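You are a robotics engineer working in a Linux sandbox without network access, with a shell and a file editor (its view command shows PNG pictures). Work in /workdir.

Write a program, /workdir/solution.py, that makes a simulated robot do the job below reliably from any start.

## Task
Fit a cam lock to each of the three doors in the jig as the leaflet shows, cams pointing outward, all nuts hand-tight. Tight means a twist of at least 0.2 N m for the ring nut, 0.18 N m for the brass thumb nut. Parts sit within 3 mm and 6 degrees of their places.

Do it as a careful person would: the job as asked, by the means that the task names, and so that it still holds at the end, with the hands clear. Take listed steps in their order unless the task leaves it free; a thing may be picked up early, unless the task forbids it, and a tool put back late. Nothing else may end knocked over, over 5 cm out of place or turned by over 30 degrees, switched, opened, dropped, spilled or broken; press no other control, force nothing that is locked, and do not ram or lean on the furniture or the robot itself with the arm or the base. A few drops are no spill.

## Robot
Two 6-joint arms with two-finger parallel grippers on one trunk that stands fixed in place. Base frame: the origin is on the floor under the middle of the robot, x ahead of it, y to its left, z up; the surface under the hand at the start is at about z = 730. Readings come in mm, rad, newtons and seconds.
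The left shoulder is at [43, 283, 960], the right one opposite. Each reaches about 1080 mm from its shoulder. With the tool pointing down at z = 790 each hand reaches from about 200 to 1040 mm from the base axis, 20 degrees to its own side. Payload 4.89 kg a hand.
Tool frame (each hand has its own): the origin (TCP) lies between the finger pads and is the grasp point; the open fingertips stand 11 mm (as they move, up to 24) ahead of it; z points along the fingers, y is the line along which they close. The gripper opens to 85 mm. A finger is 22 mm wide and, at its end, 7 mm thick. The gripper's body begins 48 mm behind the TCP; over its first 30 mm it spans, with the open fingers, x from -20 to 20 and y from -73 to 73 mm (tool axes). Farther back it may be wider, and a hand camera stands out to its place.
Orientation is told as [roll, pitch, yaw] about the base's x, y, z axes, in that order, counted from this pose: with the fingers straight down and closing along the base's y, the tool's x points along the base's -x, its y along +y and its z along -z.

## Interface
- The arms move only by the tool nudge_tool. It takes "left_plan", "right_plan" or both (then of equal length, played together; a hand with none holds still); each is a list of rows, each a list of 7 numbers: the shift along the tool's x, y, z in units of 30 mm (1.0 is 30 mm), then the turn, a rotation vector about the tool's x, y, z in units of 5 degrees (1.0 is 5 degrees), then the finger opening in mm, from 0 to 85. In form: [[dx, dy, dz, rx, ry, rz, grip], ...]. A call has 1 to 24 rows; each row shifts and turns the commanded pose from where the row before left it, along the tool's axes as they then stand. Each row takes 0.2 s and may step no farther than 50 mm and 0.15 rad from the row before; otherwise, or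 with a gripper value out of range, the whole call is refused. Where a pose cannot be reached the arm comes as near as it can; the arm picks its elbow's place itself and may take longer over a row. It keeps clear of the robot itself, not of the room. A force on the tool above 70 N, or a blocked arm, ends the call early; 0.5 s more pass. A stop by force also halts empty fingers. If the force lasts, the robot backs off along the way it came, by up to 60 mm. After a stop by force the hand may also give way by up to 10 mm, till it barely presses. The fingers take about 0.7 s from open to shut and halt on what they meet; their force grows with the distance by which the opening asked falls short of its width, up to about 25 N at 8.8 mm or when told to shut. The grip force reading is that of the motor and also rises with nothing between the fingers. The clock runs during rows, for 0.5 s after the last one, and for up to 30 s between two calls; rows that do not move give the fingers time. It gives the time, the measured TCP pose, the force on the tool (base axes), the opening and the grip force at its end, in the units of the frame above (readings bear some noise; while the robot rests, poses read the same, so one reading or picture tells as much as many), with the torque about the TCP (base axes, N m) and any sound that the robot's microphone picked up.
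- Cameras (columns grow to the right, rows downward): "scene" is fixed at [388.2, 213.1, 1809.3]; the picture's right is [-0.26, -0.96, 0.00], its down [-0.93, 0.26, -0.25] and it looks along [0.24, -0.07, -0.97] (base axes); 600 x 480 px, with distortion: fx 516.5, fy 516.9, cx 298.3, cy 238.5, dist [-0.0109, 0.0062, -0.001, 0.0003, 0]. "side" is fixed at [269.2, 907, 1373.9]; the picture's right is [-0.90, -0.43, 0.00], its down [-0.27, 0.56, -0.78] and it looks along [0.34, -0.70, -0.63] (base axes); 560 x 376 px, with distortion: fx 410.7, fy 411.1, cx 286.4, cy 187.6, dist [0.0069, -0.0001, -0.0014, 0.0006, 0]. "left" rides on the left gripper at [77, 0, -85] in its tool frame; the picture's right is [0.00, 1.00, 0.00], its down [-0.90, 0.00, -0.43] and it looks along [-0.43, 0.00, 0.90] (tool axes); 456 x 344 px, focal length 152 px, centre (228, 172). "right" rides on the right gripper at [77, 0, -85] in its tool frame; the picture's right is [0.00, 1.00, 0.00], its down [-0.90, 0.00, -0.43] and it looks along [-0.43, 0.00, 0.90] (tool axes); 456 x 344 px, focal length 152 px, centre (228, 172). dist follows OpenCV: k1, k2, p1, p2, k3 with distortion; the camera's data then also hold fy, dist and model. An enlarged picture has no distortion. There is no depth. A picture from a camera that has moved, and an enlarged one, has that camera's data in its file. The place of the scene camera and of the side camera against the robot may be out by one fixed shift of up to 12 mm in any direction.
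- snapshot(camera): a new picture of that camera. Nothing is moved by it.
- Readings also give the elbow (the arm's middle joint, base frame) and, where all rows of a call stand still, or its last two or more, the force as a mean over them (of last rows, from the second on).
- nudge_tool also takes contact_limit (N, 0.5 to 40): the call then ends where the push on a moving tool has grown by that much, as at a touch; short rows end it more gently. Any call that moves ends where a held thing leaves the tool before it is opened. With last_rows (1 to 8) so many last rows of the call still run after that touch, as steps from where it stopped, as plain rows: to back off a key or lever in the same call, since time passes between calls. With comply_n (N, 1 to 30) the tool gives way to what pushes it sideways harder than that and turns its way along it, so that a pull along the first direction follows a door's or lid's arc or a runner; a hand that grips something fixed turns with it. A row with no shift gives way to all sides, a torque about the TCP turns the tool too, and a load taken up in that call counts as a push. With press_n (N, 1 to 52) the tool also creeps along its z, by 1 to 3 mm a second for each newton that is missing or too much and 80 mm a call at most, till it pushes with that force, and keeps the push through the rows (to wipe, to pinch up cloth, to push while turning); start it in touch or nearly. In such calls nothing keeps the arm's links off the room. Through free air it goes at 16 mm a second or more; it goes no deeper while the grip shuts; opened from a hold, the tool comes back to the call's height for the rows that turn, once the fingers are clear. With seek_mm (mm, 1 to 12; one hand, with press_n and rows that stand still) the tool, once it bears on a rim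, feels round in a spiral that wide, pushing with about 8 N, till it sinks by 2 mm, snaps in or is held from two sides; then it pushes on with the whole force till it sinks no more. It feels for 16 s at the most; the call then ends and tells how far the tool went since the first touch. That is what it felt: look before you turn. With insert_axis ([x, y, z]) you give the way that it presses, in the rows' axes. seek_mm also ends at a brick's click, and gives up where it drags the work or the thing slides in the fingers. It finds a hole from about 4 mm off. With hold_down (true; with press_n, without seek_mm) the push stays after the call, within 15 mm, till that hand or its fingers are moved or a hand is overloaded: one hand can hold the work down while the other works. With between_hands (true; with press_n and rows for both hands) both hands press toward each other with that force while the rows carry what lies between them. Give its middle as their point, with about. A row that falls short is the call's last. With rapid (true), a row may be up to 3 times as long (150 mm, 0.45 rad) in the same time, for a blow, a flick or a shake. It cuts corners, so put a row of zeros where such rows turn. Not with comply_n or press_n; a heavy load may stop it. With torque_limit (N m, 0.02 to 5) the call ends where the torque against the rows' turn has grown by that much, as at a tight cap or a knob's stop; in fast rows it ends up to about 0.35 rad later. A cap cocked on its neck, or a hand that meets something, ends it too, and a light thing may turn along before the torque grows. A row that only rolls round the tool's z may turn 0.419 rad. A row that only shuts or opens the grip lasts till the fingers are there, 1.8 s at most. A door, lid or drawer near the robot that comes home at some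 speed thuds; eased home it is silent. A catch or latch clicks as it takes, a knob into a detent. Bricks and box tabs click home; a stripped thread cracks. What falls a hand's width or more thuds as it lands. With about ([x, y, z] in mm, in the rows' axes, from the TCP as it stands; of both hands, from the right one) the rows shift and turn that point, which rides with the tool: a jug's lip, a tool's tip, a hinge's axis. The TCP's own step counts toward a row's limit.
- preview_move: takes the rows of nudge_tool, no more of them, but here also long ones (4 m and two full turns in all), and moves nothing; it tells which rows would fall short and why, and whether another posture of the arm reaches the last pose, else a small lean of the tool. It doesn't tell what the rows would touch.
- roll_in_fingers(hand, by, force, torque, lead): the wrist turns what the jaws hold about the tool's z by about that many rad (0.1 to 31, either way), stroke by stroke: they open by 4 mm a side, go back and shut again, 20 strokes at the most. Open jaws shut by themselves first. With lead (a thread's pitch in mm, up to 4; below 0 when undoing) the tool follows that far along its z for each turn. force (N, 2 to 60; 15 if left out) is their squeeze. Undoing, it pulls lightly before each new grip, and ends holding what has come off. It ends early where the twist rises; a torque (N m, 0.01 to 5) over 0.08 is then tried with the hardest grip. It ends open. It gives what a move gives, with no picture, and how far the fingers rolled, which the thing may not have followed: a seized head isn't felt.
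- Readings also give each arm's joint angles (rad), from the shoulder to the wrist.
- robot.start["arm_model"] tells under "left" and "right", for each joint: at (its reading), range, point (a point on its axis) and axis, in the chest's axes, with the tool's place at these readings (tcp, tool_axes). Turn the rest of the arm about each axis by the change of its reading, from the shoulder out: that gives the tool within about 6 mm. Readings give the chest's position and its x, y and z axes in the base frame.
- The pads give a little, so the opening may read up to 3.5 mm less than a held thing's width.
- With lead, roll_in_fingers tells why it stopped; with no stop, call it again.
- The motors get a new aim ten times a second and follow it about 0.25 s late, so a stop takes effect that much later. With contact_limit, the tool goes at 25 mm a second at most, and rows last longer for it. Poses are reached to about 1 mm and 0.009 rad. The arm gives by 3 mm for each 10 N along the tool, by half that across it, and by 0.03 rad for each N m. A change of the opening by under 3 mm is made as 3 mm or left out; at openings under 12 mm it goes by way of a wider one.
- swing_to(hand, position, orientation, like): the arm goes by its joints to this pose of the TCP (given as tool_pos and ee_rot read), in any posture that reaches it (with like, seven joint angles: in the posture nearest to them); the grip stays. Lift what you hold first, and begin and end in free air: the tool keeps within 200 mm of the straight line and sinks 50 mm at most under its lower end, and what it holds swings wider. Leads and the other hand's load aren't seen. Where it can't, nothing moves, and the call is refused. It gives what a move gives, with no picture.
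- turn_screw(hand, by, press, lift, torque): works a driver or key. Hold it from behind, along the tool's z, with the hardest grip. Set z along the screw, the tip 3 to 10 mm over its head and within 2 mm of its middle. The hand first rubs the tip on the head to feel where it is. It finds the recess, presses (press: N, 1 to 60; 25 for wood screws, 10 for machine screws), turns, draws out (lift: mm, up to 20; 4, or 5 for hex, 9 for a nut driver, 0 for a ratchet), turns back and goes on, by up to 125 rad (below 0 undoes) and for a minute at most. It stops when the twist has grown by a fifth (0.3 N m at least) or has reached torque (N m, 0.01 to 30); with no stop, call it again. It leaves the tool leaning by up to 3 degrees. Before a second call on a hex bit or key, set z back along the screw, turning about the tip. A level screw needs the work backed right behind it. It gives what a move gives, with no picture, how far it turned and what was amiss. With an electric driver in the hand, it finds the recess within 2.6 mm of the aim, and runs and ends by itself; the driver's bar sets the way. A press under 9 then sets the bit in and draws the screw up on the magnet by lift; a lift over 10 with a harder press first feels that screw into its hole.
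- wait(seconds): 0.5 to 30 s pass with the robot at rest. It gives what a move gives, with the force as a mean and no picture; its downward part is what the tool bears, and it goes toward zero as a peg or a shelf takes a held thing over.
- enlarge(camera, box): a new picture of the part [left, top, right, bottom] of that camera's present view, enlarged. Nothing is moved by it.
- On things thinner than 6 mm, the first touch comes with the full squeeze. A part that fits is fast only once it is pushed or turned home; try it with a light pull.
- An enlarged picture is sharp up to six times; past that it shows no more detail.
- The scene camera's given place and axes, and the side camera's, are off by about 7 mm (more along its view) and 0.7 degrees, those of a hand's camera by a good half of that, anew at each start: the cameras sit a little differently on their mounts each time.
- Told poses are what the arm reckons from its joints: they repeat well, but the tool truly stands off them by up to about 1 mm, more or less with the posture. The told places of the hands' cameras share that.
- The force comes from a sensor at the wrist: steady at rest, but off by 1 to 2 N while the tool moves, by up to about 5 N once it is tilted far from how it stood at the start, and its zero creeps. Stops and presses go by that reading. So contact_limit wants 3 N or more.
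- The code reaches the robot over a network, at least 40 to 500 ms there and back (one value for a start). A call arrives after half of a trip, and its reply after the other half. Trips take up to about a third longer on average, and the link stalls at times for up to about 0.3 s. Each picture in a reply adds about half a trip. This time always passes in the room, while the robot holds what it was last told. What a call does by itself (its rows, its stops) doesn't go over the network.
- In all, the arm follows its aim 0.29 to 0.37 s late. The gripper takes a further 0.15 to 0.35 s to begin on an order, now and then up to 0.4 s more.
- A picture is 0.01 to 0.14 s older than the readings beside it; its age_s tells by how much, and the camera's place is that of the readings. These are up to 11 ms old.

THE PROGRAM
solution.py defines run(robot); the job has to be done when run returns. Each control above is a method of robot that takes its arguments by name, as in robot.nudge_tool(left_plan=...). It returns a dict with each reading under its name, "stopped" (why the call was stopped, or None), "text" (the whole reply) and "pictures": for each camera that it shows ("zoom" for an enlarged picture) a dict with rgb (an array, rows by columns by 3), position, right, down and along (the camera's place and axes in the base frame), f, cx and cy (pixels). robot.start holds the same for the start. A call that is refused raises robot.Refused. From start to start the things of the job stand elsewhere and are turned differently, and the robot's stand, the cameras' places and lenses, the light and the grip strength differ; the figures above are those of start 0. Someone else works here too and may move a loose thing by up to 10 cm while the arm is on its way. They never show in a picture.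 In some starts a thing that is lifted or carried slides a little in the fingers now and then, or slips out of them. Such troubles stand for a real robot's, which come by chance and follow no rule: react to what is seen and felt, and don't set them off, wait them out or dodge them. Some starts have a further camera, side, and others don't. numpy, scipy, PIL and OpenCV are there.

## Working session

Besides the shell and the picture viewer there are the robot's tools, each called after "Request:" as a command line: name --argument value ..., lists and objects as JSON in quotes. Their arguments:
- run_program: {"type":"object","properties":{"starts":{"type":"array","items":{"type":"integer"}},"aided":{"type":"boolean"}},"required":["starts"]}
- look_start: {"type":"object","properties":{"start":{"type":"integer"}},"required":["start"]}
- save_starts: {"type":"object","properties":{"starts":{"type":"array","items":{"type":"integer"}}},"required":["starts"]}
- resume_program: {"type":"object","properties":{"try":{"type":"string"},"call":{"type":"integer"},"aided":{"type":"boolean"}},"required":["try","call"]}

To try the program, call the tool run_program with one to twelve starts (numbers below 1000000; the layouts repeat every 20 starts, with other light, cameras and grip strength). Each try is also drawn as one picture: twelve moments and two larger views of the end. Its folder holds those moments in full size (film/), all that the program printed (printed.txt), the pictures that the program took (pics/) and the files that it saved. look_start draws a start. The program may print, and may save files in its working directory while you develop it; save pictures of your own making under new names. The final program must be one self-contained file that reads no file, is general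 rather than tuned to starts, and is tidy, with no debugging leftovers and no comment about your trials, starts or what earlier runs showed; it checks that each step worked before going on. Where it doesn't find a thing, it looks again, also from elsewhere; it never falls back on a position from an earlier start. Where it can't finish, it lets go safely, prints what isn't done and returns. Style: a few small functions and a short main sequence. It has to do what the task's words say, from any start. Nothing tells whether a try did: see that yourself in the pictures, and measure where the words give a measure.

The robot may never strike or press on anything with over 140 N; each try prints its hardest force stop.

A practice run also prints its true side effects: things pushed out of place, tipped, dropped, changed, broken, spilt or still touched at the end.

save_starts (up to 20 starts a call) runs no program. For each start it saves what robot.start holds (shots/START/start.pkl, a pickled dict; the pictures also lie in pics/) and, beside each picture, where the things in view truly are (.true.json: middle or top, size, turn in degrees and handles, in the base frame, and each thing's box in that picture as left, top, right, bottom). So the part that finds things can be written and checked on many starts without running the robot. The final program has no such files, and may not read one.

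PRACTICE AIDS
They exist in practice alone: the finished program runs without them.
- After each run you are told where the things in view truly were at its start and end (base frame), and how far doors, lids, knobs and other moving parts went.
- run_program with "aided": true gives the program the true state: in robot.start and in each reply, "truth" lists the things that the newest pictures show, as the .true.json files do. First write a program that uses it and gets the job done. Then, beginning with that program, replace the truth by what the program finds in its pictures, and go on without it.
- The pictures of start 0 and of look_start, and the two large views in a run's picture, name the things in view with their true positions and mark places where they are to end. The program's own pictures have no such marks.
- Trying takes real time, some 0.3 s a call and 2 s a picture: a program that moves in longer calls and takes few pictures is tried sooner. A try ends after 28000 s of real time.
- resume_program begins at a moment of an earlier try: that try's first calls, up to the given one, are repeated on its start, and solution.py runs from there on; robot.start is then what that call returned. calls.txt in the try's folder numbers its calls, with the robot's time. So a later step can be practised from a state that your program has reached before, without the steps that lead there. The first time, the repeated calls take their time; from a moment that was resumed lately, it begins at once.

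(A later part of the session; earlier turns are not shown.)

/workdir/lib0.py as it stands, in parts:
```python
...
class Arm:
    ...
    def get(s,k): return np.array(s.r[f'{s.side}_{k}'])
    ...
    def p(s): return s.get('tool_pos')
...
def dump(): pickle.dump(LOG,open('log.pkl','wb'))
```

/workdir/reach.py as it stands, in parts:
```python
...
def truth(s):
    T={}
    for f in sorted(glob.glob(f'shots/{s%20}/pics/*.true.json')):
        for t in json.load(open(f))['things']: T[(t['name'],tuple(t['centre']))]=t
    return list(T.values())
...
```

```bash
cd /workdir && cat meas.py && cat reach.py && head -40 tmp/truth.txt && ls runs
```

```text
import pickle, numpy as np, cv2
from scipy.spatial.transform import Rotation as Rot
from scipy.optimize import least_squares
from scipy.ndimage import map_coordinates, gaussian_filter
np.set_printoptions(precision=3,suppress=True,linewidth=200)
D=np.pi/180
def RV(v): return Rot.from_rotvec(v).as_matrix()
def Rz(a): return RV([0,0,a])
CAMR=np.array([[0,1,0],[-.9026,0,-.4305],[-.4305,0,.9026]]).T
def cam(e,he):
    p=e['pic']; Rc=np.array([p['right'],p['down'],p['along']]).T
    Rc=Rot.from_matrix(Rc).as_matrix()
    return p['position']+Rc@CAMR.T@he[:3], Rc@RV(he[3:]*D)
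def proj(e,he,X):
    c,R=cam(e,he); q=(X-c)@R; p=e['pic']
    return q[...,:2]/q[...,2:]*p['f']+[p['cx'],p['cy']]
def ortho(e,he,O,R,xr,yr,res):
    xs=np.arange(xr[0],xr[1],res); ys=np.arange(yr[1],yr[0],-res)
    X,Y=np.meshgrid(xs,ys); P=O+X[...,None]*R[:,0]+Y[...,None]*R[:,1]
    u=proj(e,he,P).astype(np.float32)-0.5
    return cv2.remap(e['pic']['rgb'],u[...,0],u[...,1],cv2.INTER_CUBIC)
def poly(pts,z,n=8,trim=.1):
    pts=np.array(pts,float); P=[];T=[]
    for a,b in zip(pts,np.roll(pts,-1,0)):
        t=np.linspace(trim,1-trim,n)[:,None]; P.append(np.c_[a+(b-a)*t,np.full(n,z)]); T.append(np.tile(np.r_[(b-a)/np.linalg.norm(b-a),0],(n,1)))
    return np.vstack(P),np.vstack(T)
def rect(cx,cy,w,h,z,n=8,trim=.1): return poly([(cx-w/2,cy-h/2),(cx+w/2,cy-h/2),(cx+w/2,cy+h/2),(cx-w/2,cy+h/2)],z,n,trim)
def circ(cx,cy,r,z,n=32):
    a=np.arange(n)*2*np.pi/n
    return np.c_[cx+r*np.cos(a),cy+r*np.sin(a),np.full(n,z)],np.c_[-np.sin(a),np.cos(a),0*a]
def cat(*L): return np.vstack([l[0] for l in L]),np.vstack([l[1] for l in L])
def search(e,he,P,T,r):
    u=proj(e,he,P); t=proj(e,he,P+T*.01)-u; t/=np.linalg.norm(t,axis=1)[:,None]; n=np.c_[-t[:,1],t[:,0]]
    if 'sm' not in e: e['sm']=gaussian_filter(e['pic']['rgb'].astype(float),(.8,.8,0))
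    s=np.arange(-r-1,r+1.01,.5); q=u[:,None]+s[None,:,None]*n[:,None]-0.5
    pr=sum(np.stack([map_coordinates(e['sm'][...,c],[q[...,1]+k*t[:,None,1],q[...,0]+k*t[:,None,0]],order=1,mode='nearest') for c in range(3)],-1) for k in(-1.5,0,1.5))/3
    g=np.linalg.norm(pr[:,2:]-pr[:,:-2],axis=2); s=s[1:-1]
    i=np.clip(g.argmax(1),1,len(s)-2); k=np.arange(len(u)); a,b,c=g[k,i-1],g[k,i],g[k,i+1]
    d=s[i]+.25*np.clip((a-c)/np.minimum(a-2*b+c,-1e-6),-2,2)
    H,W=e['sm'].shape[:2]; ok=(u[:,0]>3)&(u[:,0]<W-3)&(u[:,1]>3)&(u[:,1]<H-3)&(b>2)&(np.abs(d)<r)
    return u+n*d[:,None],n,ok
def fit(E,model,x,radii,free=None):
    x=np.array(x,float); free=np.arange(len(x)) if free is None else np.array(free)
    for r in radii:
        obs=[]
        for e in E:
            he,P,T,vis=model(x,e); m,n,ok=search(e,he,P,T,r); obs.append((m,n,ok&vis))
        def res(y,split=False):
            z=x.copy(); z[free]=y; out=[]
            for e,(m,n,ok) in zip(E,obs):
                he,P,T,vis=model(z,e); out.append(((proj(e,he,P)-m)*n).sum(1)[ok])
            return out if split else np.concatenate(out)
        s=least_squares(res,x[free],loss='cauchy',f_scale=max(.4,r/6),max_nfev=15); x[free]=s.x
    print('median res per view',np.array([np.median(np.abs(o)) if len(o) else 0 for o in res(s.x,True)]))
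    return x
def draw(e,he,P,sc=1):
    im=cv2.resize(e['pic']['rgb'][...,::-1],None,fx=sc,fy=sc,interpolation=cv2.INTER_CUBIC)
    for u in proj(e,he,P): 
        if np.abs(u).max()<5000: cv2.circle(im,(int((u[0]*sc-.5)*16),int((u[1]*sc-.5)*16)),12,(0,255,0),-1,cv2.LINE_AA,4)
    return im
def mont(ims,cols):
    while len(ims)%cols: ims=ims+[ims[0]*0]
    return np.vstack([np.hstack(ims[i:i+cols]) for i in range(0,len(ims),cols)])
import json,glob,numpy as np
def truth(s):
    T={}
    for f in sorted(glob.glob(f'shots/{s%20}/pics/*.true.json')):
        for t in json.load(open(f))['things']: T[(t['name'],tuple(t['centre']))]=t
    return list(T.values())
if __name__=='__main__':
  for s in range(20):
    T=truth(s); j=[t for t in T if 'jig' in t['name']][0]; a=np.radians(j['yaw']); R=np.array([[np.cos(a),-np.sin(a)],[np.sin(a),np.cos(a)]])
    d=lambda p,y:int(np.hypot(p[0]-60,p[1]-y))
    pk=[j['centre'][:2]+R@[x,-36] for x in(-100,0,100)]
    print(s,'pockets L',[d(p,420) for p in pk],'R',[d(p,-420) for p in pk],end=' | ')
    for k in('barrel','ring','cam','thumb'): print(k,sorted(d(t['centre'],420) for t in T if k in t['name']),end=' ')
    print('Rmax',max(d(t['centre'],-420) for t in T if 'door' not in t['name']))
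== start 0 ['scene', 'right', 'left', 'side'] L [512.2, 228.4, 1069.9] R [681.6, -280.9, 1014.3] [0.1, -0.0, 960.0] scene [ 388.2  213.1 1809.3] (480, 600, 3) 516.5 (344, 456, 3) 152.5
    blue pigeonh [657, 607, 752] [58, 120, 11] -103 0 [746, 757]
    brass thumb  [564, 30, 738] [26, 26, 12] 11 18 [727, 748]
    brass thumb  [572, -142, 744] [26, 26, 12] -90 0 [738, 750]
    brass thumb  [572, -18, 744] [26, 26, 12] -90 0 [738, 750]
    door jig     [613, 162, 742] [310, 156, 25] 9 0 [730, 755]
    lock barrel  [698, 67, 738] [23, 23, 44] -79 100 [722, 754]
    lock barrel  [760, 2, 760] [23, 23, 44] 132 0 [738, 782]
    lock barrel  [780, -84, 760] [23, 23, 44] 34 0 [738, 782]
    lock cam     [696, -142, 749] [20, 48, 8] -90 0 [745, 753]
    lock cam     [696, -80, 749] [20, 48, 8] -90 0 [745, 753]
    lock cam     [696, -18, 749] [20, 48, 8] -90 0 [745, 753]
    red pigeonho [638, 521, 752] [58, 120, 11] -103 0 [746, 757]
    ring nut     [568, -92, 742] [26, 30, 9] -70 0 [738, 747]
    ring nut     [627, -142, 742] [26, 30, 9] -90 0 [738, 747]
    ring nut     [627, -80, 742] [26, 30, 9] -90 0 [738, 747]
    yellow pigeo [618, 436, 752] [58, 120, 11] -103 0 [746, 757]
== start 1 ['scene', 'right', 'left', 'side'] L [519.7, 210.0, 1068.0] R [546.5, -249.6, 1019.6] [-0.1, 0.1, 960.0] scene [ 367.    37.  1827.8] (480, 600, 3) 579.7 (344, 456, 3) 152.5
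    blue pigeonh [652, 585, 752] [58, 120, 11] -94 0 [746, 757]
    brass thumb  [534, -204, 740] [26, 26, 12] 79 34 [726, 753]
    brass thumb  [563, -154, 744] [26, 26, 12] 88 0 [738, 750]
    brass thumb  [704, -21, 738] [26, 26, 12] -32 20 [726, 750]
    door jig     [629, 195, 742] [310, 156, 25] -178 0 [730, 755]
    lock barrel  [745, -122, 760] [23, 23, 44] 95 0 [738, 782]
    lock barrel  [757, -68, 760] [23, 23, 44] -90 0 [738, 782]
    lock barrel  [817, -250, 739] [23, 23, 44] -132 98 [720, 758]
    lock cam     [696, -192, 749] [20, 48, 8] -90 0 [745, 753]
    lock cam     [696, -130, 749] [20, 48, 8] -90 0 [745, 753]
    lock cam     [696, -68, 749] [20, 48, 8] -90 0 [745, 753]
    red pigeonho [646, 497, 752] [58, 120, 11] -94 0 [746, 757]
    ring nut     [617, -234, 741] [26, 30, 9] -58 29 [728, 754]
    ring nut     [627, -130, 742] [26, 30, 9] -90 0 [738, 747]
    ring nut     [647, -24, 740] [26, 30, 9] 6 25 [729, 751]
    yellow pigeo [641, 409, 752] [58, 120, 11] -94 0 [746, 757]
== start 2 ['scene', 'right', 'left', 'side'] L [534.2, 170.7, 987.6] R [618.5, -358.3, 1065.7] [0.1, 0.0, 959.8] scene [ 382.5  -34.2 1841.7] (480, 600, 3) 577.8 (344, 456, 3) 152.5
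    blue pigeonh [649, 627, 752] [58, 120, 11] -78 0 [746, 757]
    brass thumb  [536, -172, 740] [26, 26, 12] -153 42 [724, 756]
    brass thumb  [572, -80, 744] [26, 26, 12] -90 0 [738, 750]
    brass thumb  [630, 5, 744] [26, 26, 12] -52 0 [738, 750]
    door jig     [667, 210, 742] [310, 156, 25] -90 0 [730, 755]
002_start0
003_start0
004_start0
005_start11
006_start11
007_start11
008_start11
009_start20
009_start21
009_start23
009_start26
```

View /workdir/start0/pics/000_scene.png

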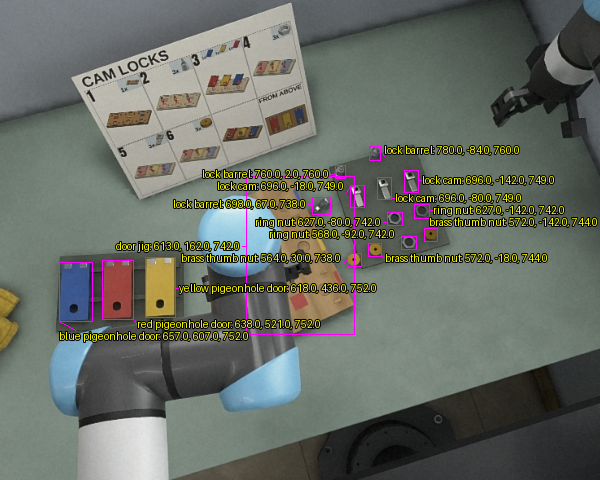

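```bash
cd /workdir && python3 - <<'E'
from reach import truth
import json
for s in range(20):
    T=truth(s); j=[t for t in T if 'jig' in t['name']][0]
    print(s,'jig',[round(x) for x in j['centre'][:2]],round(j['yaw']),end=' | ')
    for t in T:
        tl=t.get('tilt',0)
        if 'door' in t['name']: continue
        if tl>2 or (t['centre'][2]<741 and 'barrel' not in t['name']) or ('barrel' in t['name'] and t['centre'][2]<758): print(t['name'].split()[-2 if 'nut' in t['name'] else -1],[round(x) for x in t['centre']],round(tl),end='; ')
    print()
print(truth(0)[0]); print([t for t in truth(0) if 'barrel' in t['name']][0])
E
ls runs/009_start21/pics | head -80 | tr '\n' ' '
```

```text
0 jig [613, 162] 9 | barrel [698, 67, 738] 100; thumb [564, 30, 738] 18; 
1 jig [629, 195] -178 | barrel [817, -250, 739] 98; ring [647, -24, 740] 25; thumb [704, -21, 738] 20; ring [617, -234, 741] 29; thumb [534, -204, 740] 34; 
2 jig [667, 210] -90 | barrel [601, -221, 739] 98; ring [722, 24, 741] 33; ring [779, -184, 740] 22; thumb [536, -172, 740] 42; 
3 jig [667, 160] -90 | barrel [662, -1, 751] 54; barrel [574, -265, 739] 98; ring [767, -232, 740] 25; thumb [705, -237, 738] 21; 
4 jig [667, 210] -90 | barrel [821, -163, 739] 98; ring [555, 63, 734] 0; ring [588, -186, 740] 24; 
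5 jig [631, 169] 1 | barrel [727, 46, 752] 0; thumb [669, 37, 736] 0; ring [586, 34, 734] 0; ring [536, -184, 741] 28; 
6 jig [565, 201] 166 | barrel [528, 13, 739] 97; barrel [768, -178, 738] 100; thumb [504, -14, 736] 0; thumb [582, -236, 741] 40; 
7 jig [717, 210] -90 | barrel [689, 45, 748] 66; barrel [868, -134, 739] 98; ring [618, 28, 739] 24; thumb [586, -159, 741] 43; 
8 jig [555, 195] -155 | barrel [770, -203, 739] 98; ring [617, -24, 740] 25; thumb [706, 24, 736] 0; ring [595, -236, 740] 25; 
9 jig [674, 42] -143 | barrel [875, -323, 739] 98; 
10 jig [717, 60] -90 | barrel [754, -102, 751] 54; barrel [834, -93, 739] 98; ring [799, -335, 741] 26; thumb [650, -335, 741] 49; 
11 jig [643, 154] -86 | thumb [513, -42, 738] 20; thumb [492, -198, 740] 41; 
12 jig [617, 60] -90 | barrel [746, -83, 738] 100; barrel [610, -367, 739] 98; ring [503, -96, 734] 0; ring [678, -339, 739] 21; 
13 jig [644, 214] -86 | barrel [687, 50, 748] 67; barrel [641, -214, 738] 100; 
14 jig [646, 219] -94 | barrel [712, 48, 748] 67; barrel [546, -220, 739] 97; thumb [523, 48, 736] 0; ring [728, -180, 741] 27; thumb [590, -191, 740] 39; 
15 jig [617, 160] -90 | barrel [664, -20, 739] 97; thumb [508, 3, 736] 0; ring [484, -121, 740] 24; 
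16 jig [561, 149] -150 | barrel [615, 6, 739] 98; barrel [482, -266, 739] 98; thumb [741, -213, 738] 20; 
17 jig [610, 166] -2 | barrel [722, 55, 738] 100; barrel [766, -220, 739] 98; ring [554, 52, 734] 0; 
18 jig [633, 163] -9 | barrel [824, -280, 738] 100; ring [631, -60, 734] 0; thumb [689, -42, 736] 0; ring [704, -286, 740] 24; 
19 jig [717, 160] -90 | barrel [725, -6, 748] 67; barrel [774, -269, 738] 100; 
{'name': 'door jig', 'centre': [613.0, 162.0, 742.0], 'size': [310.0, 156.0, 25.0], 'yaw': 9.0, 'tilt': 0, 'foot_top_z': [730.0, 755.0], 'box': [216, 148, 354, 211]}
{'name': 'lock barrel', 'centre': [698.0, 67.0, 738.0], 'size': [23.0, 23.0, 44.0], 'yaw': -79.0, 'tilt': 100, 'foot_top_z': [722.0, 754.0], 'box': [269, 143, 278, 154]}
000_left.json 000_left.png 000_right.json 000_right.png 000_scene.json 000_scene.png 000_side.json 000_side.png 003_left.json 003_left.png 004_zoom.json 004_zoom.png 007_zoom.json 007_zoom.png 009_zoom.json 009_zoom.png 012_zoom.json 012_zoom.png 014_zoom.json 014_zoom.png 017_zoom.json 017_zoom.png 019_zoom.json 019_zoom.png 023_zoom.json 023_zoom.png 025_zoom.json 025_zoom.png 027_zoom.json 027_zoom.png 031_right.json 031_right.png 032_zoom.json 032_zoom.png 035_zoom.json 035_zoom.png 037_zoom.json 037_zoom.png 040_zoom.json 040_zoom.png 042_zoom.json 042_zoom.png 044_zoom.json 044_zoom.png 047_zoom.json 047_zoom.png 049_zoom.json 049_zoom.png 051_zoom.json 051_zoom.png 054_zoom.json 054_zoom.png 056_zoom.json 056_zoom.png 058_zoom.json 058_zoom.png 061_zoom.json 061_zoom.png 063_zoom.json 063_zoom.png 066_zoom.json 066_zoom.png 068_zoom.json 068_zoom.png 071_zoom.json 071_zoom.png 073_zoom.json 073_zoom.png 076_zoom.json 076_zoom.png 079_zoom.json 079_zoom.png 082_zoom.json 082_zoom.png 084_zoom.json 084_zoom.png 087_zoom.json 087_zoom.png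 089_zoom.json 089_zoom.png 
```

```bash
cd /workdir && cat mont.py; rm -f tmp/m.png; P=runs/009_start21/pics; python3 mont.py tmp/m.png 4 1 $P/003_left.png $P/004_zoom.png $P/007_zoom.png $P/009_zoom.png $P/031_right.png $P/035_zoom.png $P/037_zoom.png $P/040_zoom.png $P/042_zoom.png $P/044_zoom.png $P/047_zoom.png $P/049_zoom.png $P/051_zoom.png $P/054_zoom.png $P/056_zoom.png $P/058_zoom.png
```

```text
import sys, cv2, numpy as np
# usage: mont.py out cols scale files...
out, cols, sc = sys.argv[1], int(sys.argv[2]), float(sys.argv[3])
ims=[cv2.imread(f) for f in sys.argv[4:]]
ims=[cv2.resize(i,None,fx=sc,fy=sc,interpolation=cv2.INTER_AREA if sc<1 else cv2.INTER_CUBIC) for i in ims]
h=max(i.shape[0] for i in ims); w=max(i.shape[1] for i in ims)
rows=(len(ims)+cols-1)//cols
M=np.zeros((rows*h,cols*w,3),np.uint8)
for k,i in enumerate(ims):
    r,c=divmod(k,cols); M[r*h:r*h+i.shape[0],c*w:c*w+i.shape[1]]=i
cv2.imwrite(out,M)
```

View /workdir/tmp/m.png

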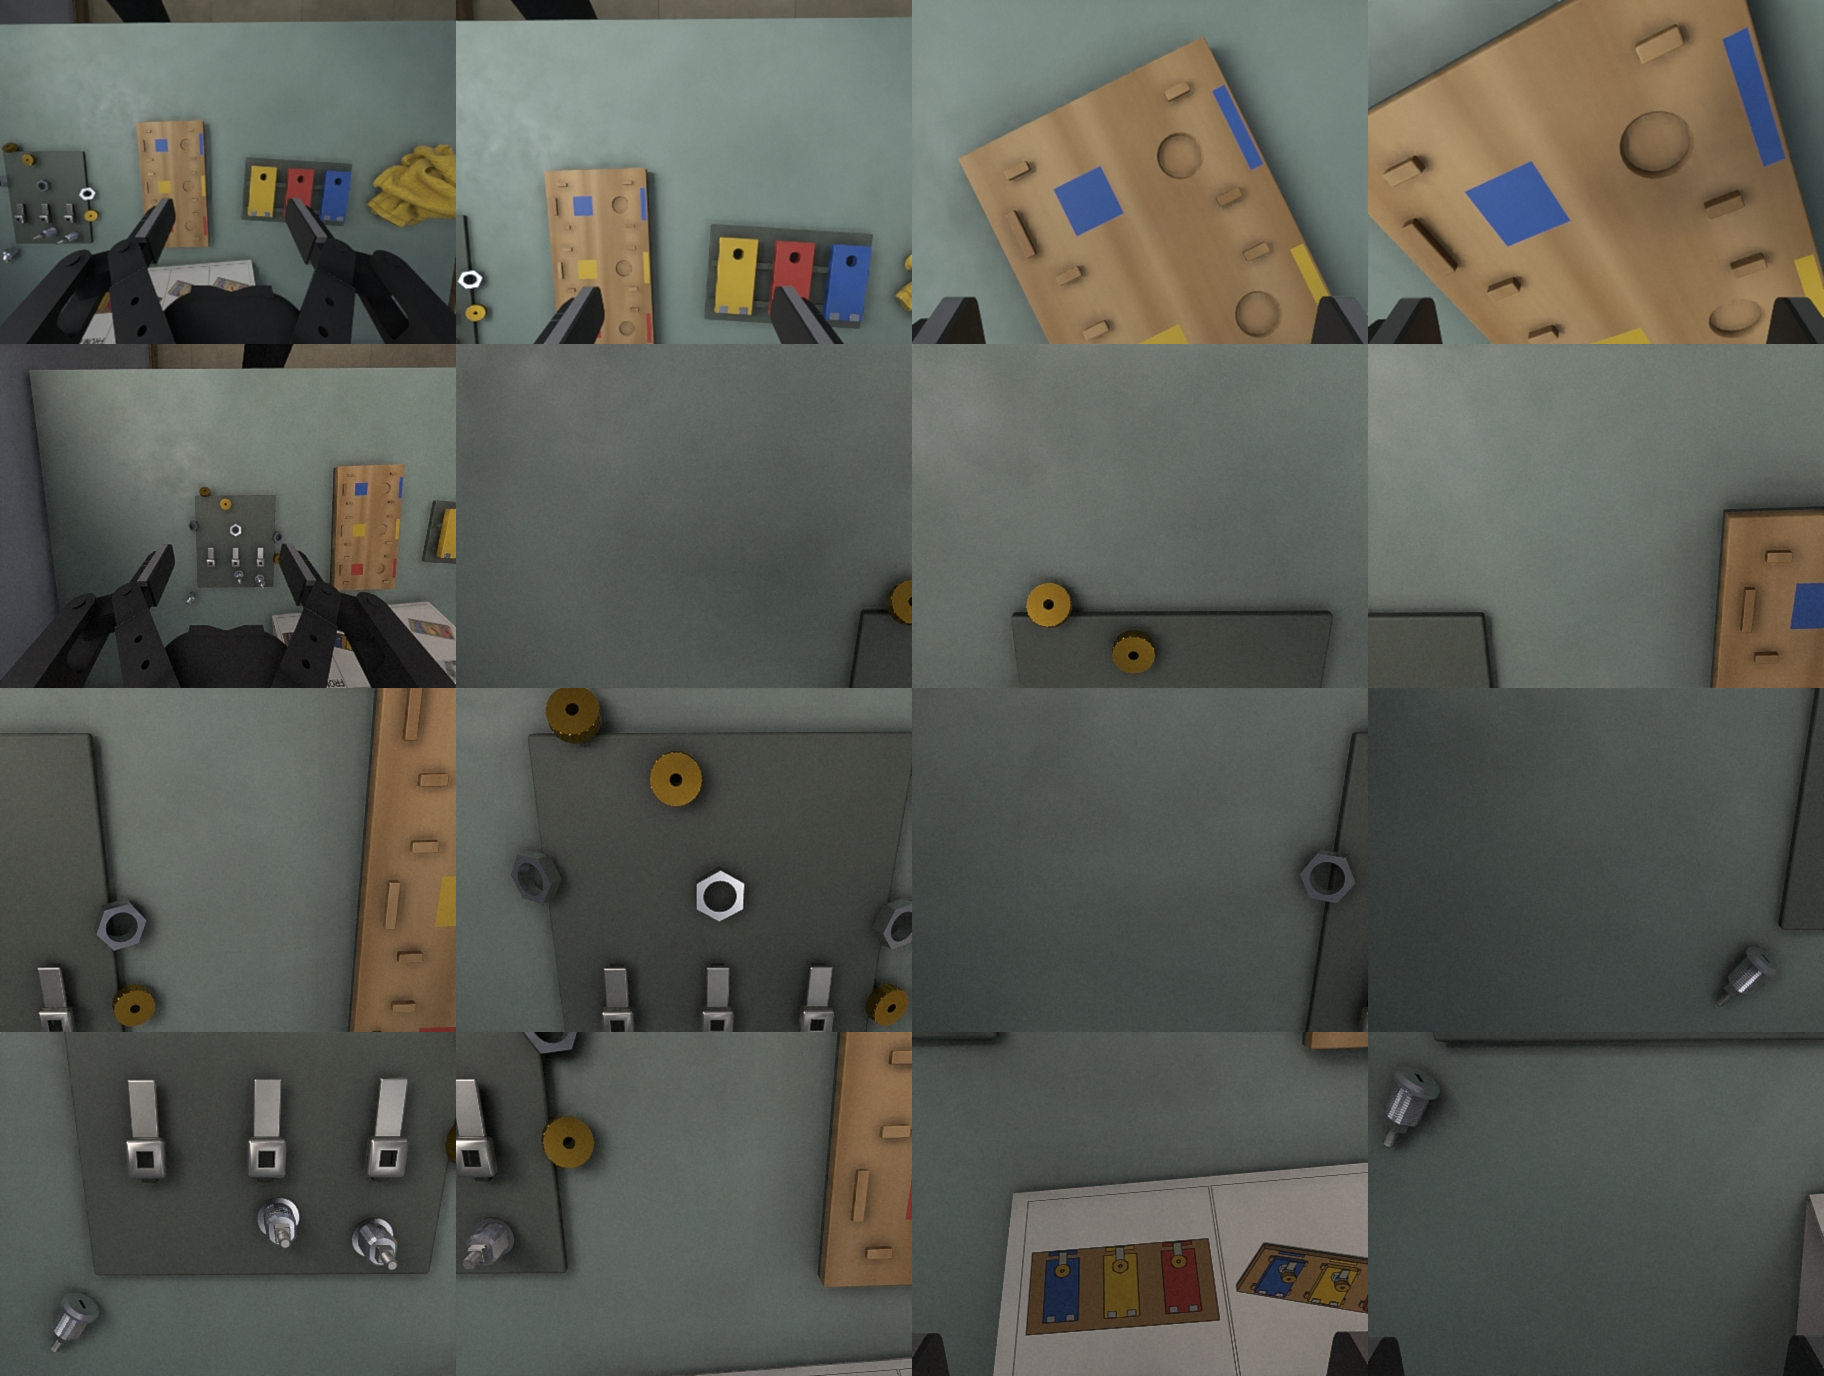

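```bash
cd /workdir && python3 - <<'E'
import pickle,numpy as np
np.set_printoptions(precision=3,suppress=True,linewidth=200)
s=pickle.load(open('shots/3/start.pkl','rb'))
for side in('left','right'):
    m=s['arm_model'][side]
    for k,v in m.items():
        if k=='joints':
            for j in v: print(side,j)
        else: print(side,k,v)
print([k for k in s]); print({k:v for k,v in s['pictures']['scene'].items() if k!='rgb'})
for i in range(20):
    s=pickle.load(open(f'shots/{i}/start.pkl','rb')); p=s['pictures']['scene']; print(i,p['position'],p['along'],p['right'],p['f'],p['rgb'].shape[:2],s['pictures']['left']['f'],s['pictures']['left']['rgb'].shape[:2],s['chest position'])
E
rm -f tmp/m.png; python3 mont.py tmp/m.png 5 0.6 $(for i in $(seq 0 19); do echo shots/$i/pics/*scene.png; done)
```

```text
left at [0.23126, 0.28222, 0.0, 1.55317, 1.83609, 1.57115, 0.23178]
left range [[-2.96706, 2.96706], [-1.65806, 1.95477], [0.0, 0.0], [0.03491, 2.86234], [-1.15192, 4.76475], [-2.96706, 2.96706], [-3.05433, 3.05433]]
left point [[60.0, 420.0, 0.0], [28.4, 285.7, 0.0], [28.4, 285.7, 0.0], [173.6, 386.0, 408.2], [541.9, 299.3, 305.7], [512.8, 175.7, 305.7], [610.2, 152.8, 205.7]]
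left axis [[0.0, 0.0, -1.0], [0.2292, 0.9734, 0.0], [0.0, 0.0, 0.0], [0.2292, 0.9734, 0.0], [-0.2292, -0.9734, 0.0], [0.9734, -0.2292, 0.0007], [-0.0007, -0.0001, 1.0]]
left slides [False, False, False, False, False, False, False]
left tcp [610.3, 152.8, 63.7]
left tool_axes [[-1.0, -0.0005, -0.0007], [-0.0005, 1.0, 0.0001], [0.0007, 0.0001, -1.0]]
right at [-0.05725, 0.26669, 0.0, 1.57725, 1.84516, 1.57149, -0.0569]
right range [[-2.96706, 2.96706], [-1.65806, 1.95477], [0.0, 0.0], [0.03491, 2.86234], [-1.15192, 4.76475], [-2.96706, 2.96706], [-3.05433, 3.05433]]
right point [[60.0, -420.0, 0.0], [67.9, -282.2, 0.0], [67.9, -282.2, 0.0], [172.2, -419.4, 410.0], [549.1, -441.0, 304.3], [556.3, -314.2, 304.3], [656.3, -320.0, 204.4]]
right axis [[0.0, 0.0, 1.0], [0.0571, 0.9984, 0.0], [0.0, 0.0, 0.0], [0.0571, 0.9984, 0.0], [-0.0571, -0.9984, 0.0], [-0.9984, 0.0571, -0.0014], [0.0013, -0.0007, -1.0]]
right slides [False, False, False, False, False, False, False]
right tcp [656.5, -320.1, 62.3]
right tool_axes [[-1.0, 0.0003, -0.0013], [0.0003, 1.0, -0.0007], [0.0013, -0.0007, -1.0]]
['stopped', 'text', 'clock', 'left_tool_pos', 'left_ee_rot', 'left_wrist_force', 'left_ft_torque', 'left_gripper_width', 'left_grasp_force', 'left_joint angles', 'left_elbow', 'right_tool_pos', 'right_ee_rot', 'right_wrist_force', 'right_ft_torque', 'right_gripper_width', 'right_grasp_force', 'right_joint angles', 'right_elbow', 'chest position', 'chest axes', 'pictures', 'arm_model']
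{'position': array([ 729.3,  221.9, 1827.8]), 'right': array([-0.554,  0.833,  0.   ]), 'down': array([ 0.82 ,  0.546, -0.173]), 'along': array([-0.144, -0.096, -0.985]), 'f': 506.5, 'cx': 298.3, 'cy': 238.5, 'fy': 506.9, 'dist': array([-0.011,  0.006, -0.001,  0.   ,  0.   ]), 'model': 'radial', 'age_s': 0.111}
0 [ 388.2  213.1 1809.3] [ 0.244 -0.067 -0.968] [-0.264 -0.965  0.   ] 516.5 (480, 600) 152.5 (344, 456) [0.1, -0.0, 960.0]
1 [ 367.    37.  1827.8] [ 0.232  0.059 -0.971] [ 0.247 -0.969  0.   ] 579.7 (480, 600) 152.5 (344, 456) [-0.1, 0.1, 960.0]
2 [ 382.5  -34.2 1841.7] [ 0.187  0.11  -0.976] [ 0.506 -0.863  0.   ] 577.8 (480, 600) 152.5 (344, 456) [0.1, 0.0, 959.8]
3 [ 729.3  221.9 1827.8] [-0.144 -0.096 -0.985] [-0.554  0.833  0.   ] 506.5 (480, 600) 152.5 (344, 456) [0.2, 0.0, 960.0]
4 [ 253.    14.3 1803.3] [ 0.326  0.058 -0.944] [ 0.176 -0.984  0.   ] 453.6 (480, 600) 152.5 (344, 456) [0.0, 0.0, 960.1]
5 [ 682.5   65.7 1818.4] [-0.105  0.048 -0.993] [0.412 0.911 0.   ] 498.1 (480, 600) 152.5 (344, 456) [0.0, 0.2, 959.8]
6 [ 759.4  327.8 1784.5] [-0.22  -0.201 -0.955] [-0.674  0.739  0.   ] 468.4 (480, 600) 152.5 (344, 456) [0.2, 0.2, 959.9]
7 [ 419.1  208.9 1829.9] [ 0.216  0.004 -0.976] [ 0.017 -1.     0.   ] 566.1 (480, 600) 152.5 (344, 456) [-0.1, 0.1, 960.2]
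8 [ 442.   -94.3 1814.2] [ 0.115  0.163 -0.98 ] [ 0.818 -0.576  0.   ] 539.3 (480, 600) 152.5 (344, 456) [-0.0, 0.0, 960.1]
9 [ 725.9   -4.3 1826.3] [-0.091 -0.022 -0.996] [-0.24   0.971  0.   ] 499.4 (480, 600) 152.5 (344, 456) [0.0, 0.0, 960.1]
10 [ 281.1 -211.5 2096.8] [ 0.283  0.15  -0.947] [ 0.468 -0.884  0.   ] 633.9 (480, 600) 152.5 (344, 456) [-0.1, 0.2, 959.8]
11 [ 421.9    6.  1785. ] [ 0.118  0.039 -0.992] [ 0.313 -0.95   0.   ] 490.9 (480, 600) 152.5 (344, 456) [-0.1, -0.0, 960.1]
12 [ 347.3 -164.8 1805.2] [ 0.226  0.115 -0.967] [ 0.454 -0.891  0.   ] 571.8 (480, 600) 152.5 (344, 456) [0.0, -0.1, 959.9]
13 [ 764.9  315.7 1813. ] [-0.237 -0.121 -0.964] [-0.454  0.891  0.   ] 545.8 (480, 600) 152.5 (344, 456) [0.0, 0.1, 960.0]
14 [ 357.2  -60.  1763.3] [ 0.215  0.164 -0.963] [ 0.605 -0.796  0.   ] 564.4 (480, 600) 152.5 (344, 456) [0.0, 0.1, 960.1]
15 [ 132.9  -24.8 2075.9] [ 0.329  0.064 -0.942] [ 0.192 -0.982  0.   ] 633.9 (480, 600) 152.5 (344, 456) [-0.1, 0.1, 959.9]
16 [ 193.2  -83.7 2096.7] [ 0.278  0.151 -0.949] [ 0.477 -0.879  0.   ] 633.9 (480, 600) 152.5 (344, 456) [0.0, -0.1, 959.9]
17 [ 384.7  -60.5 1782. ] [ 0.252  0.15  -0.956] [ 0.511 -0.859  0.   ] 539.0 (480, 600) 152.5 (344, 456) [-0.0, 0.1, 960.0]
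18 [ 933.8  130.6 1784.8] [-0.348 -0.049 -0.936] [-0.139  0.99   0.   ] 521.2 (480, 600) 152.5 (344, 456) [0.1, 0.0, 960.1]
19 [ 742.2  148.2 1831.6] [-0.078 -0.035 -0.996] [-0.41   0.912  0.   ] 513.6 (480, 600) 152.5 (344, 456) [0.1, 0.1, 960.0]
```

View /workdir/tmp/m.png

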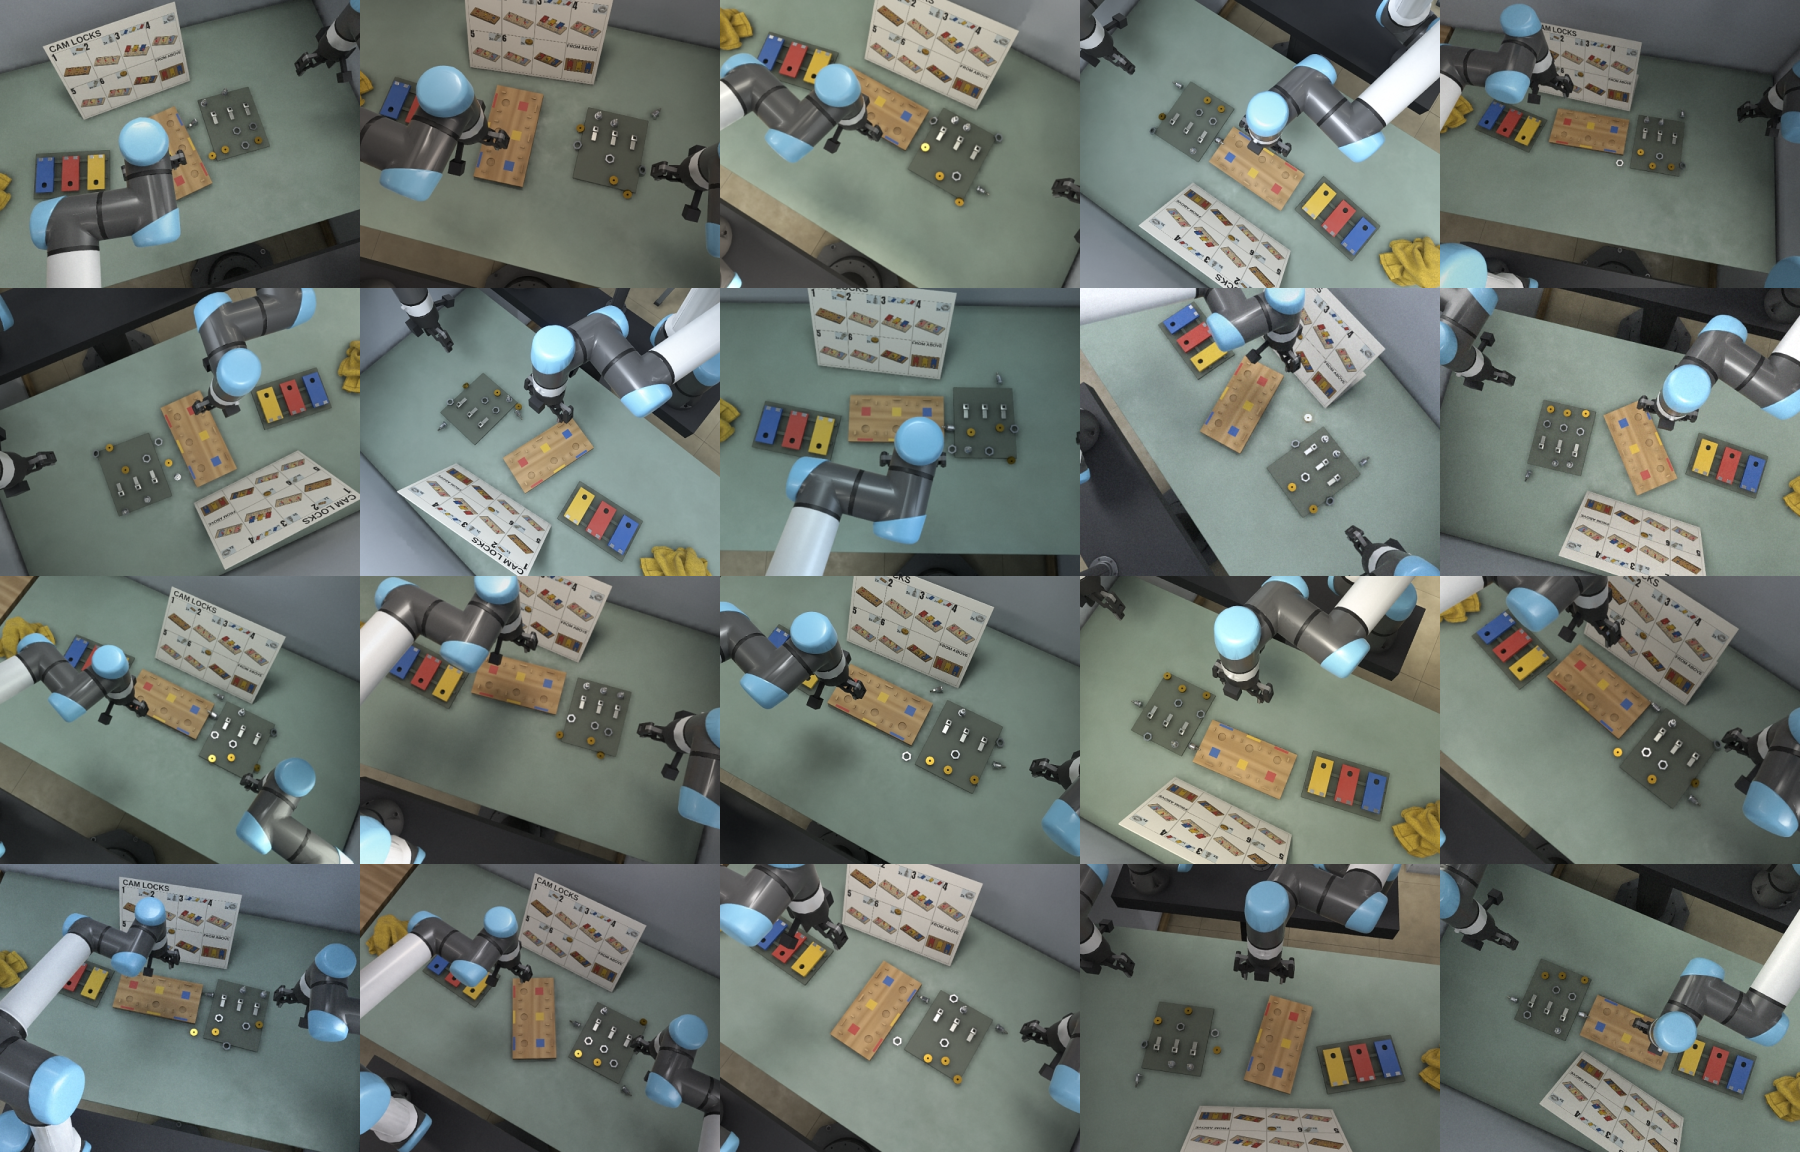

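```bash
mkdir -p /workdir/src /workdir/old && cd /workdir && mv lib0.py exp.py m[1-5].py old/ && cat > src/a_head.py <<'E'
"""Fit a cam lock to each of the three doors in the jig, in the order of the leaflet.

Lengths are in mm and poses are 4 x 4 matrices in the base frame.
"""
import itertools
from dataclasses import dataclass

import cv2
import numpy as np
from scipy import ndimage, sparse
from scipy.spatial import ConvexHull
from scipy.spatial.transform import Rotation

DEG = np.pi / 180
UP = np.array([0., 0., 1.])


class Failed(Exception):
    """A step did not work."""


# ---------------------------------------------------------------- geometry

def shift(x=0., y=0., z=0.):
    pose = np.eye(4)
    pose[:3, 3] = x, y, z
    return pose


def turn(x=0., y=0., z=0.):
    pose = np.eye(4)
    pose[:3, :3] = Rotation.from_rotvec([x, y, z]).as_matrix()
    return pose


def frame(origin, z, x):
    """The pose at origin with this z axis and its x axis as near to x as it can be."""
    z = unit(z)
    y = unit(np.cross(z, x))
    pose = np.eye(4)
    pose[:3] = np.c_[np.cross(y, z), y, z, origin]
    return pose


def unit(v):
    return v / np.maximum(np.linalg.norm(v, axis=-1, keepdims=True), 1e-9)


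def apply(pose, points):
    return np.asarray(points, float) @ pose[:3, :3].T + pose[:3, 3]


def inverse(pose):
    return np.linalg.inv(pose)


def rotation_vector(pose):
    return Rotation.from_matrix(pose[:3, :3]).as_rotvec()


def tilt(pose):
    return np.arccos(np.clip(pose[2, 2], -1, 1))


def yaw(pose):
    return np.arctan2(pose[1, 0], pose[0, 0])


def wrap(angle, period=2 * np.pi):
    return (angle + period / 2) % period - period / 2


def heading(angle):
    return np.array([np.cos(angle), np.sin(angle), 0.])


def distance(a, b):
    return np.linalg.norm(np.subtract(a, b), axis=-1)
E
cat > src/d_arm.py <<'E'


# ---------------------------------------------------------------- arms

class Arm:
    """One arm with its gripper and hand camera. Moves are reckoned from the measured pose."""

    def __init__(self, robot, side):
        self.robot, self.side, self.reply, self.grip = robot, side, robot.start, 85.
        self.sign = 1 if side == 'left' else -1
        self.shoulder = robot.start['arm_model'][side]['point'][0] + np.array(robot.start['chest position'])
        self.camera = Camera(robot, side, self)

    def read(self, name):
        return np.array(self.reply[f'{self.side}_{name}'])

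    @property
    def tool(self):
        pose = shift(*self.read('tool_pos'))
        pose[:3, :3] = Rotation.from_euler('xyz', self.read('ee_rot')).as_matrix() @ np.diag([-1., 1., -1.])
        return pose

    def wrist(self, point, z):
        """The middles of the two wrist joints, and the axis of the shoulder, elbow and inner wrist joint."""
        outer = point - 242 * z
        out = (outer - self.shoulder)[:2]
        bearing = np.arctan2(out[1], out[0]) + self.sign * np.arcsin(133.3 / max(np.linalg.norm(out), 140))
        across = heading(bearing + np.pi / 2)
        return outer, outer - 100 * unit(np.cross(z, across)), across

    def hand(self, point, z=-UP, roll=0.):
        """The tool pose at point with the fingers along z and the last joint at roll."""
        outer, inner, _ = self.wrist(np.array(point, float), unit(z))
        return frame(point, z, inner - outer) @ turn(z=roll)

    def roll(self, pose):
        return yaw(inverse(self.hand(pose[:3, 3], pose[:3, 2])) @ pose)

    def stretch(self, pose):
        _, inner, across = self.wrist(pose[:3, 3], pose[:3, 2])
        return np.linalg.norm(np.cross(inner - self.shoulder, across))

    def reaches(self, pose):
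        across = self.wrist(pose[:3, 3], pose[:3, 2])[2]
        return (250 < self.stretch(pose) < 800 and abs(self.roll(pose)) < 168 * DEG
                and abs(across @ pose[:3, 2]) < np.sin(72 * DEG))

    def path(self, start, goal, step=45.):
        """Poses along a straight line, with the last joint kept within its range."""
        rolls = self.roll(start), self.roll(goal)
        swing = np.hypot(np.arccos(np.clip(start[:3, 2] @ goal[:3, 2], -1, 1)), rolls[1] - rolls[0])
        count = int(max(distance(start[:3, 3], goal[:3, 3]) / step, swing / .14)) + 1
        while True:
            poses = [self.hand(start[:3, 3] * (1 - t) + goal[:3, 3] * t, start[:3, 2] * (1 - t) + goal[:3, 2] * t,
                               rolls[0] * (1 - t) + rolls[1] * t) for t in np.linspace(0, 1, count + 1)]
            if all(np.linalg.norm(rotation_vector(inverse(a) @ b)) < .148 for a, b in zip(poses, poses[1:])):
                return poses[1:]
            count += 1

    def play(self, poses, rest=0, **how):
        """Go through the poses. Gives the reason for an early stop, or None."""
        steps = [inverse(a) @ b for a, b in zip([self.tool] + poses, poses)] + [np.eye(4)] * rest
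        rows = [np.r_[step[:3, 3] / 30, rotation_vector(step) / (5 * DEG), self.grip].tolist() for step in steps]
        for first in range(0, len(rows), 24):
            self.reply = self.robot.nudge_tool(**{f'{self.side}_plan': rows[first:first + 24]}, **how)
            if self.reply['stopped']:
                break
        return self.reply['stopped']

    def move(self, *goals, step=45., rest=2, **how):
        poses = [pose for start, goal in zip((self.tool,) + goals, goals) for pose in self.path(start, goal, step)]
        return self.play(poses, rest, **how)

    def settle(self, goal, within=.25):
        """Make up for the small error that a move leaves."""
        for _ in range(4):
            error = inverse(self.tool) @ goal
            if np.linalg.norm(error[:3, 3]) < within and np.linalg.norm(rotation_vector(error)) < .006:
                break
            self.move(goal)

    def set_grip(self, opening):
        self.grip = float(np.clip(opening, 0, 85))
        self.play([], rest=3)
E
cat > src/b_cam.py <<'E'


# ---------------------------------------------------------------- cameras

def picture_pose(picture):
    return frame(picture['position'], np.array(picture['along']), np.array(picture['right']))


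class Camera:
    """A fixed camera, or the one on an arm's hand. fix corrects its told pose."""

    def __init__(self, robot, name, arm=None):
        self.robot, self.name, self.arm, self.fix = robot, name, arm, np.eye(4)
        picture = robot.start['pictures'][name]
        self.f, self.centre = picture['f'], np.array([picture['cx'], picture['cy']])
        self.size = np.array(picture['rgb'].shape[1::-1])
        self.mount = inverse(arm.tool) @ picture_pose(picture) if arm else picture_pose(picture)

    @property
    def pose(self):
        return (self.arm.tool if self.arm else np.eye(4)) @ self.mount @ self.fix

    def look(self, point, radius):
        """An enlarged view of what lies within radius of the point."""
        seen = apply(inverse(self.pose), point)
        half = self.size / self.size[1] * np.clip(radius * self.f / seen[2], self.size[1] / 12, self.size[1] / 2 - 1)
        middle = np.clip(seen[:2] / seen[2] * self.f + self.centre, half, self.size - half)
        box = [int(round(x)) for x in (*(middle - half), *(middle + half))]
        return View(self.robot.enlarge(camera=self.name, box=box)['pictures']['zoom'], self)
E
cat > dev_collect.py <<'E'

import pickle
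np.set_printoptions(precision=2,suppress=True,linewidth=200)
OUT=open('out.txt','w')
def log(*a): print(*a,file=OUT,flush=True)
LOG=[]
TAG=['',None]
class View:
    def __init__(s,pic,cam):
        LOG.append(dict(tag=TAG[0],P=TAG[1],cam=cam.name,pic=pic,tool=cam.arm.tool if cam.arm else None,w=cam.arm.read('gripper_width') if cam.arm else None))
def shot(cam,tag,P,r):
    TAG[:]=tag,np.array(P); cam.look(np.array(P,float),r)
def go(A,T):
    if not A.reaches(T): log('unreach',A.side,T[:3,3],A.stretch(T),A.roll(T)/DEG); return False
    st=A.move(T,rest=3); e=inverse(A.tool)@T
    log(A.side,A.reply['clock'],T[:3,3],'err',e[:3,3],rotation_vector(e)/DEG,'roll',round(A.roll(T),3),A.read('joint angles')[[3,6]],'str',round(A.stretch(T)),st); return True
def over(A,P,off,z=-UP,roll=0):
    T=A.hand(P,z,roll)
    for _ in range(3): T=A.hand(P-T[:3,:3]@np.array(off,float),z,roll)
    return T
def run(robot):
    L,R=Arm(robot,'left'),Arm(robot,'right'); S=Camera(robot,'scene')
    T=list({(t['name'],tuple(t['centre'])):t for t in robot.start['truth']}.values())
    def park(A):
        up=A.tool; up[2,3]=max(up[2,3],1000); A.move(up,A.hand([330,A.sign*480,1000]))
    park(R); park(L)
    r=robot.snapshot(camera='scene'); T=list({(t['name'],tuple(t['centre'])):t for t in T+r['truth']}.values())
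    LOG.append(dict(tag='truth',truth=T,start={k:v for k,v in robot.start.items() if k!='truth'}))
    shot(S,'overview',[650,150,740],2000)
    j=[t for t in T if 'jig' in t['name']][0]; J=shift(*j['centre'][:2],750)@turn(z=j['yaw']*DEG)
    shot(S,'scenejig',J[:3,3],180)
    for x in (510,670,830):
        for y in (-330,-190,-50,90): shot(S,'scenetile',[x,y,740],105)
    def calib(A):
        P=min([apply(J,[x,-20,0]) for x in(-100,0,100)],key=lambda p:distance(p,A.shoulder))
        side=A.wrist(P,-UP)[2]
        P0=(P+J[:3,3])/2
        if go(A,over(A,P0,[0,0,200])): shot(A.camera,'calib',P0,130)
        for z,roll in ((-UP,130),(-UP+.55*side,40),(-UP-.55*side,-40),(-UP,-130)):
            if go(A,over(A,P,[20,0,100],z,roll*DEG)): shot(A.camera,'calib',P,80)
        go(A,A.hand(A.tool[:3,3]+[0,0,30]))
    calib(L)
    for t in T:
        if 'pigeon' in t['name']:
            P=np.array([*t['centre'][:2],756])
            for off in ([15,0,100],[30,60,100]):
                if go(L,over(L,P,off)): shot(L.camera,'door',P,75)
    park(L); R.move(R.hand([550,-150,1000]))
    calib(R)
    for i,x in enumerate((510,670,830)):
        for y in (-330,-190,-50,90)[::1 if i%2 else -1]:
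            if go(R,over(R,np.array([x,y,740]),[20,0,200])): shot(R.camera,'tile',[x,y,740],105)
    for k,t in enumerate(sorted(T,key=lambda t:t['centre'][1])):
        if 'door' in t['name']: continue
        P=np.array(t['centre'])+np.random.default_rng(int(t['centre'][0])).normal(0,2,3)
        for off in ([45,75,85],[-10,0,85],[45,-75,85]):
            if go(R,over(R,P,off)): shot(R.camera,'close %d %s'%(k,t['name']),P,30)
    pickle.dump(LOG,open('log.pkl','wb'))
E
cat src/a_head.py src/b_cam.py src/d_arm.py dev_collect.py > solution.py && python3 - <<'E'
import pickle,numpy as np,os
os.chdir('/workdir/tmp'); import sys; sys.path.insert(0,'/workdir')
import solution as S
class Rb: start=pickle.load(open('/workdir/shots/3/start.pkl','rb'))
for side in('left','right'):
    A=S.Arm(Rb,side); print(A.shoulder,A.roll(A.tool),A.stretch(A.tool),A.read('joint angles'),A.camera.mount)
    print(len(A.path(A.tool,A.hand([600,0,800],np.array([0,.8,-.5]),2.5))))
E
```

```text
[ 60.2 420.  960. ] -0.23427241696899087 583.3823301610164 [0.23 0.28 0.   1.55 1.84 1.57 0.23] [[ -0.    -0.9   -0.43  77.6 ]
 [  1.    -0.    -0.     0.36]
 [ -0.    -0.43   0.9  -84.4 ]
 [  0.     0.     0.     1.  ]]
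26
[  60.2 -420.   960. ] -0.05583567633828008 576.2868332739312 [-0.06  0.27  0.    1.58  1.84  1.57 -0.06] [[ -0.    -0.9   -0.43  77.13]
 [  1.    -0.    -0.    -0.1 ]
 [  0.    -0.43   0.9  -84.15]
 [  0.     0.     0.     1.  ]]
20
```

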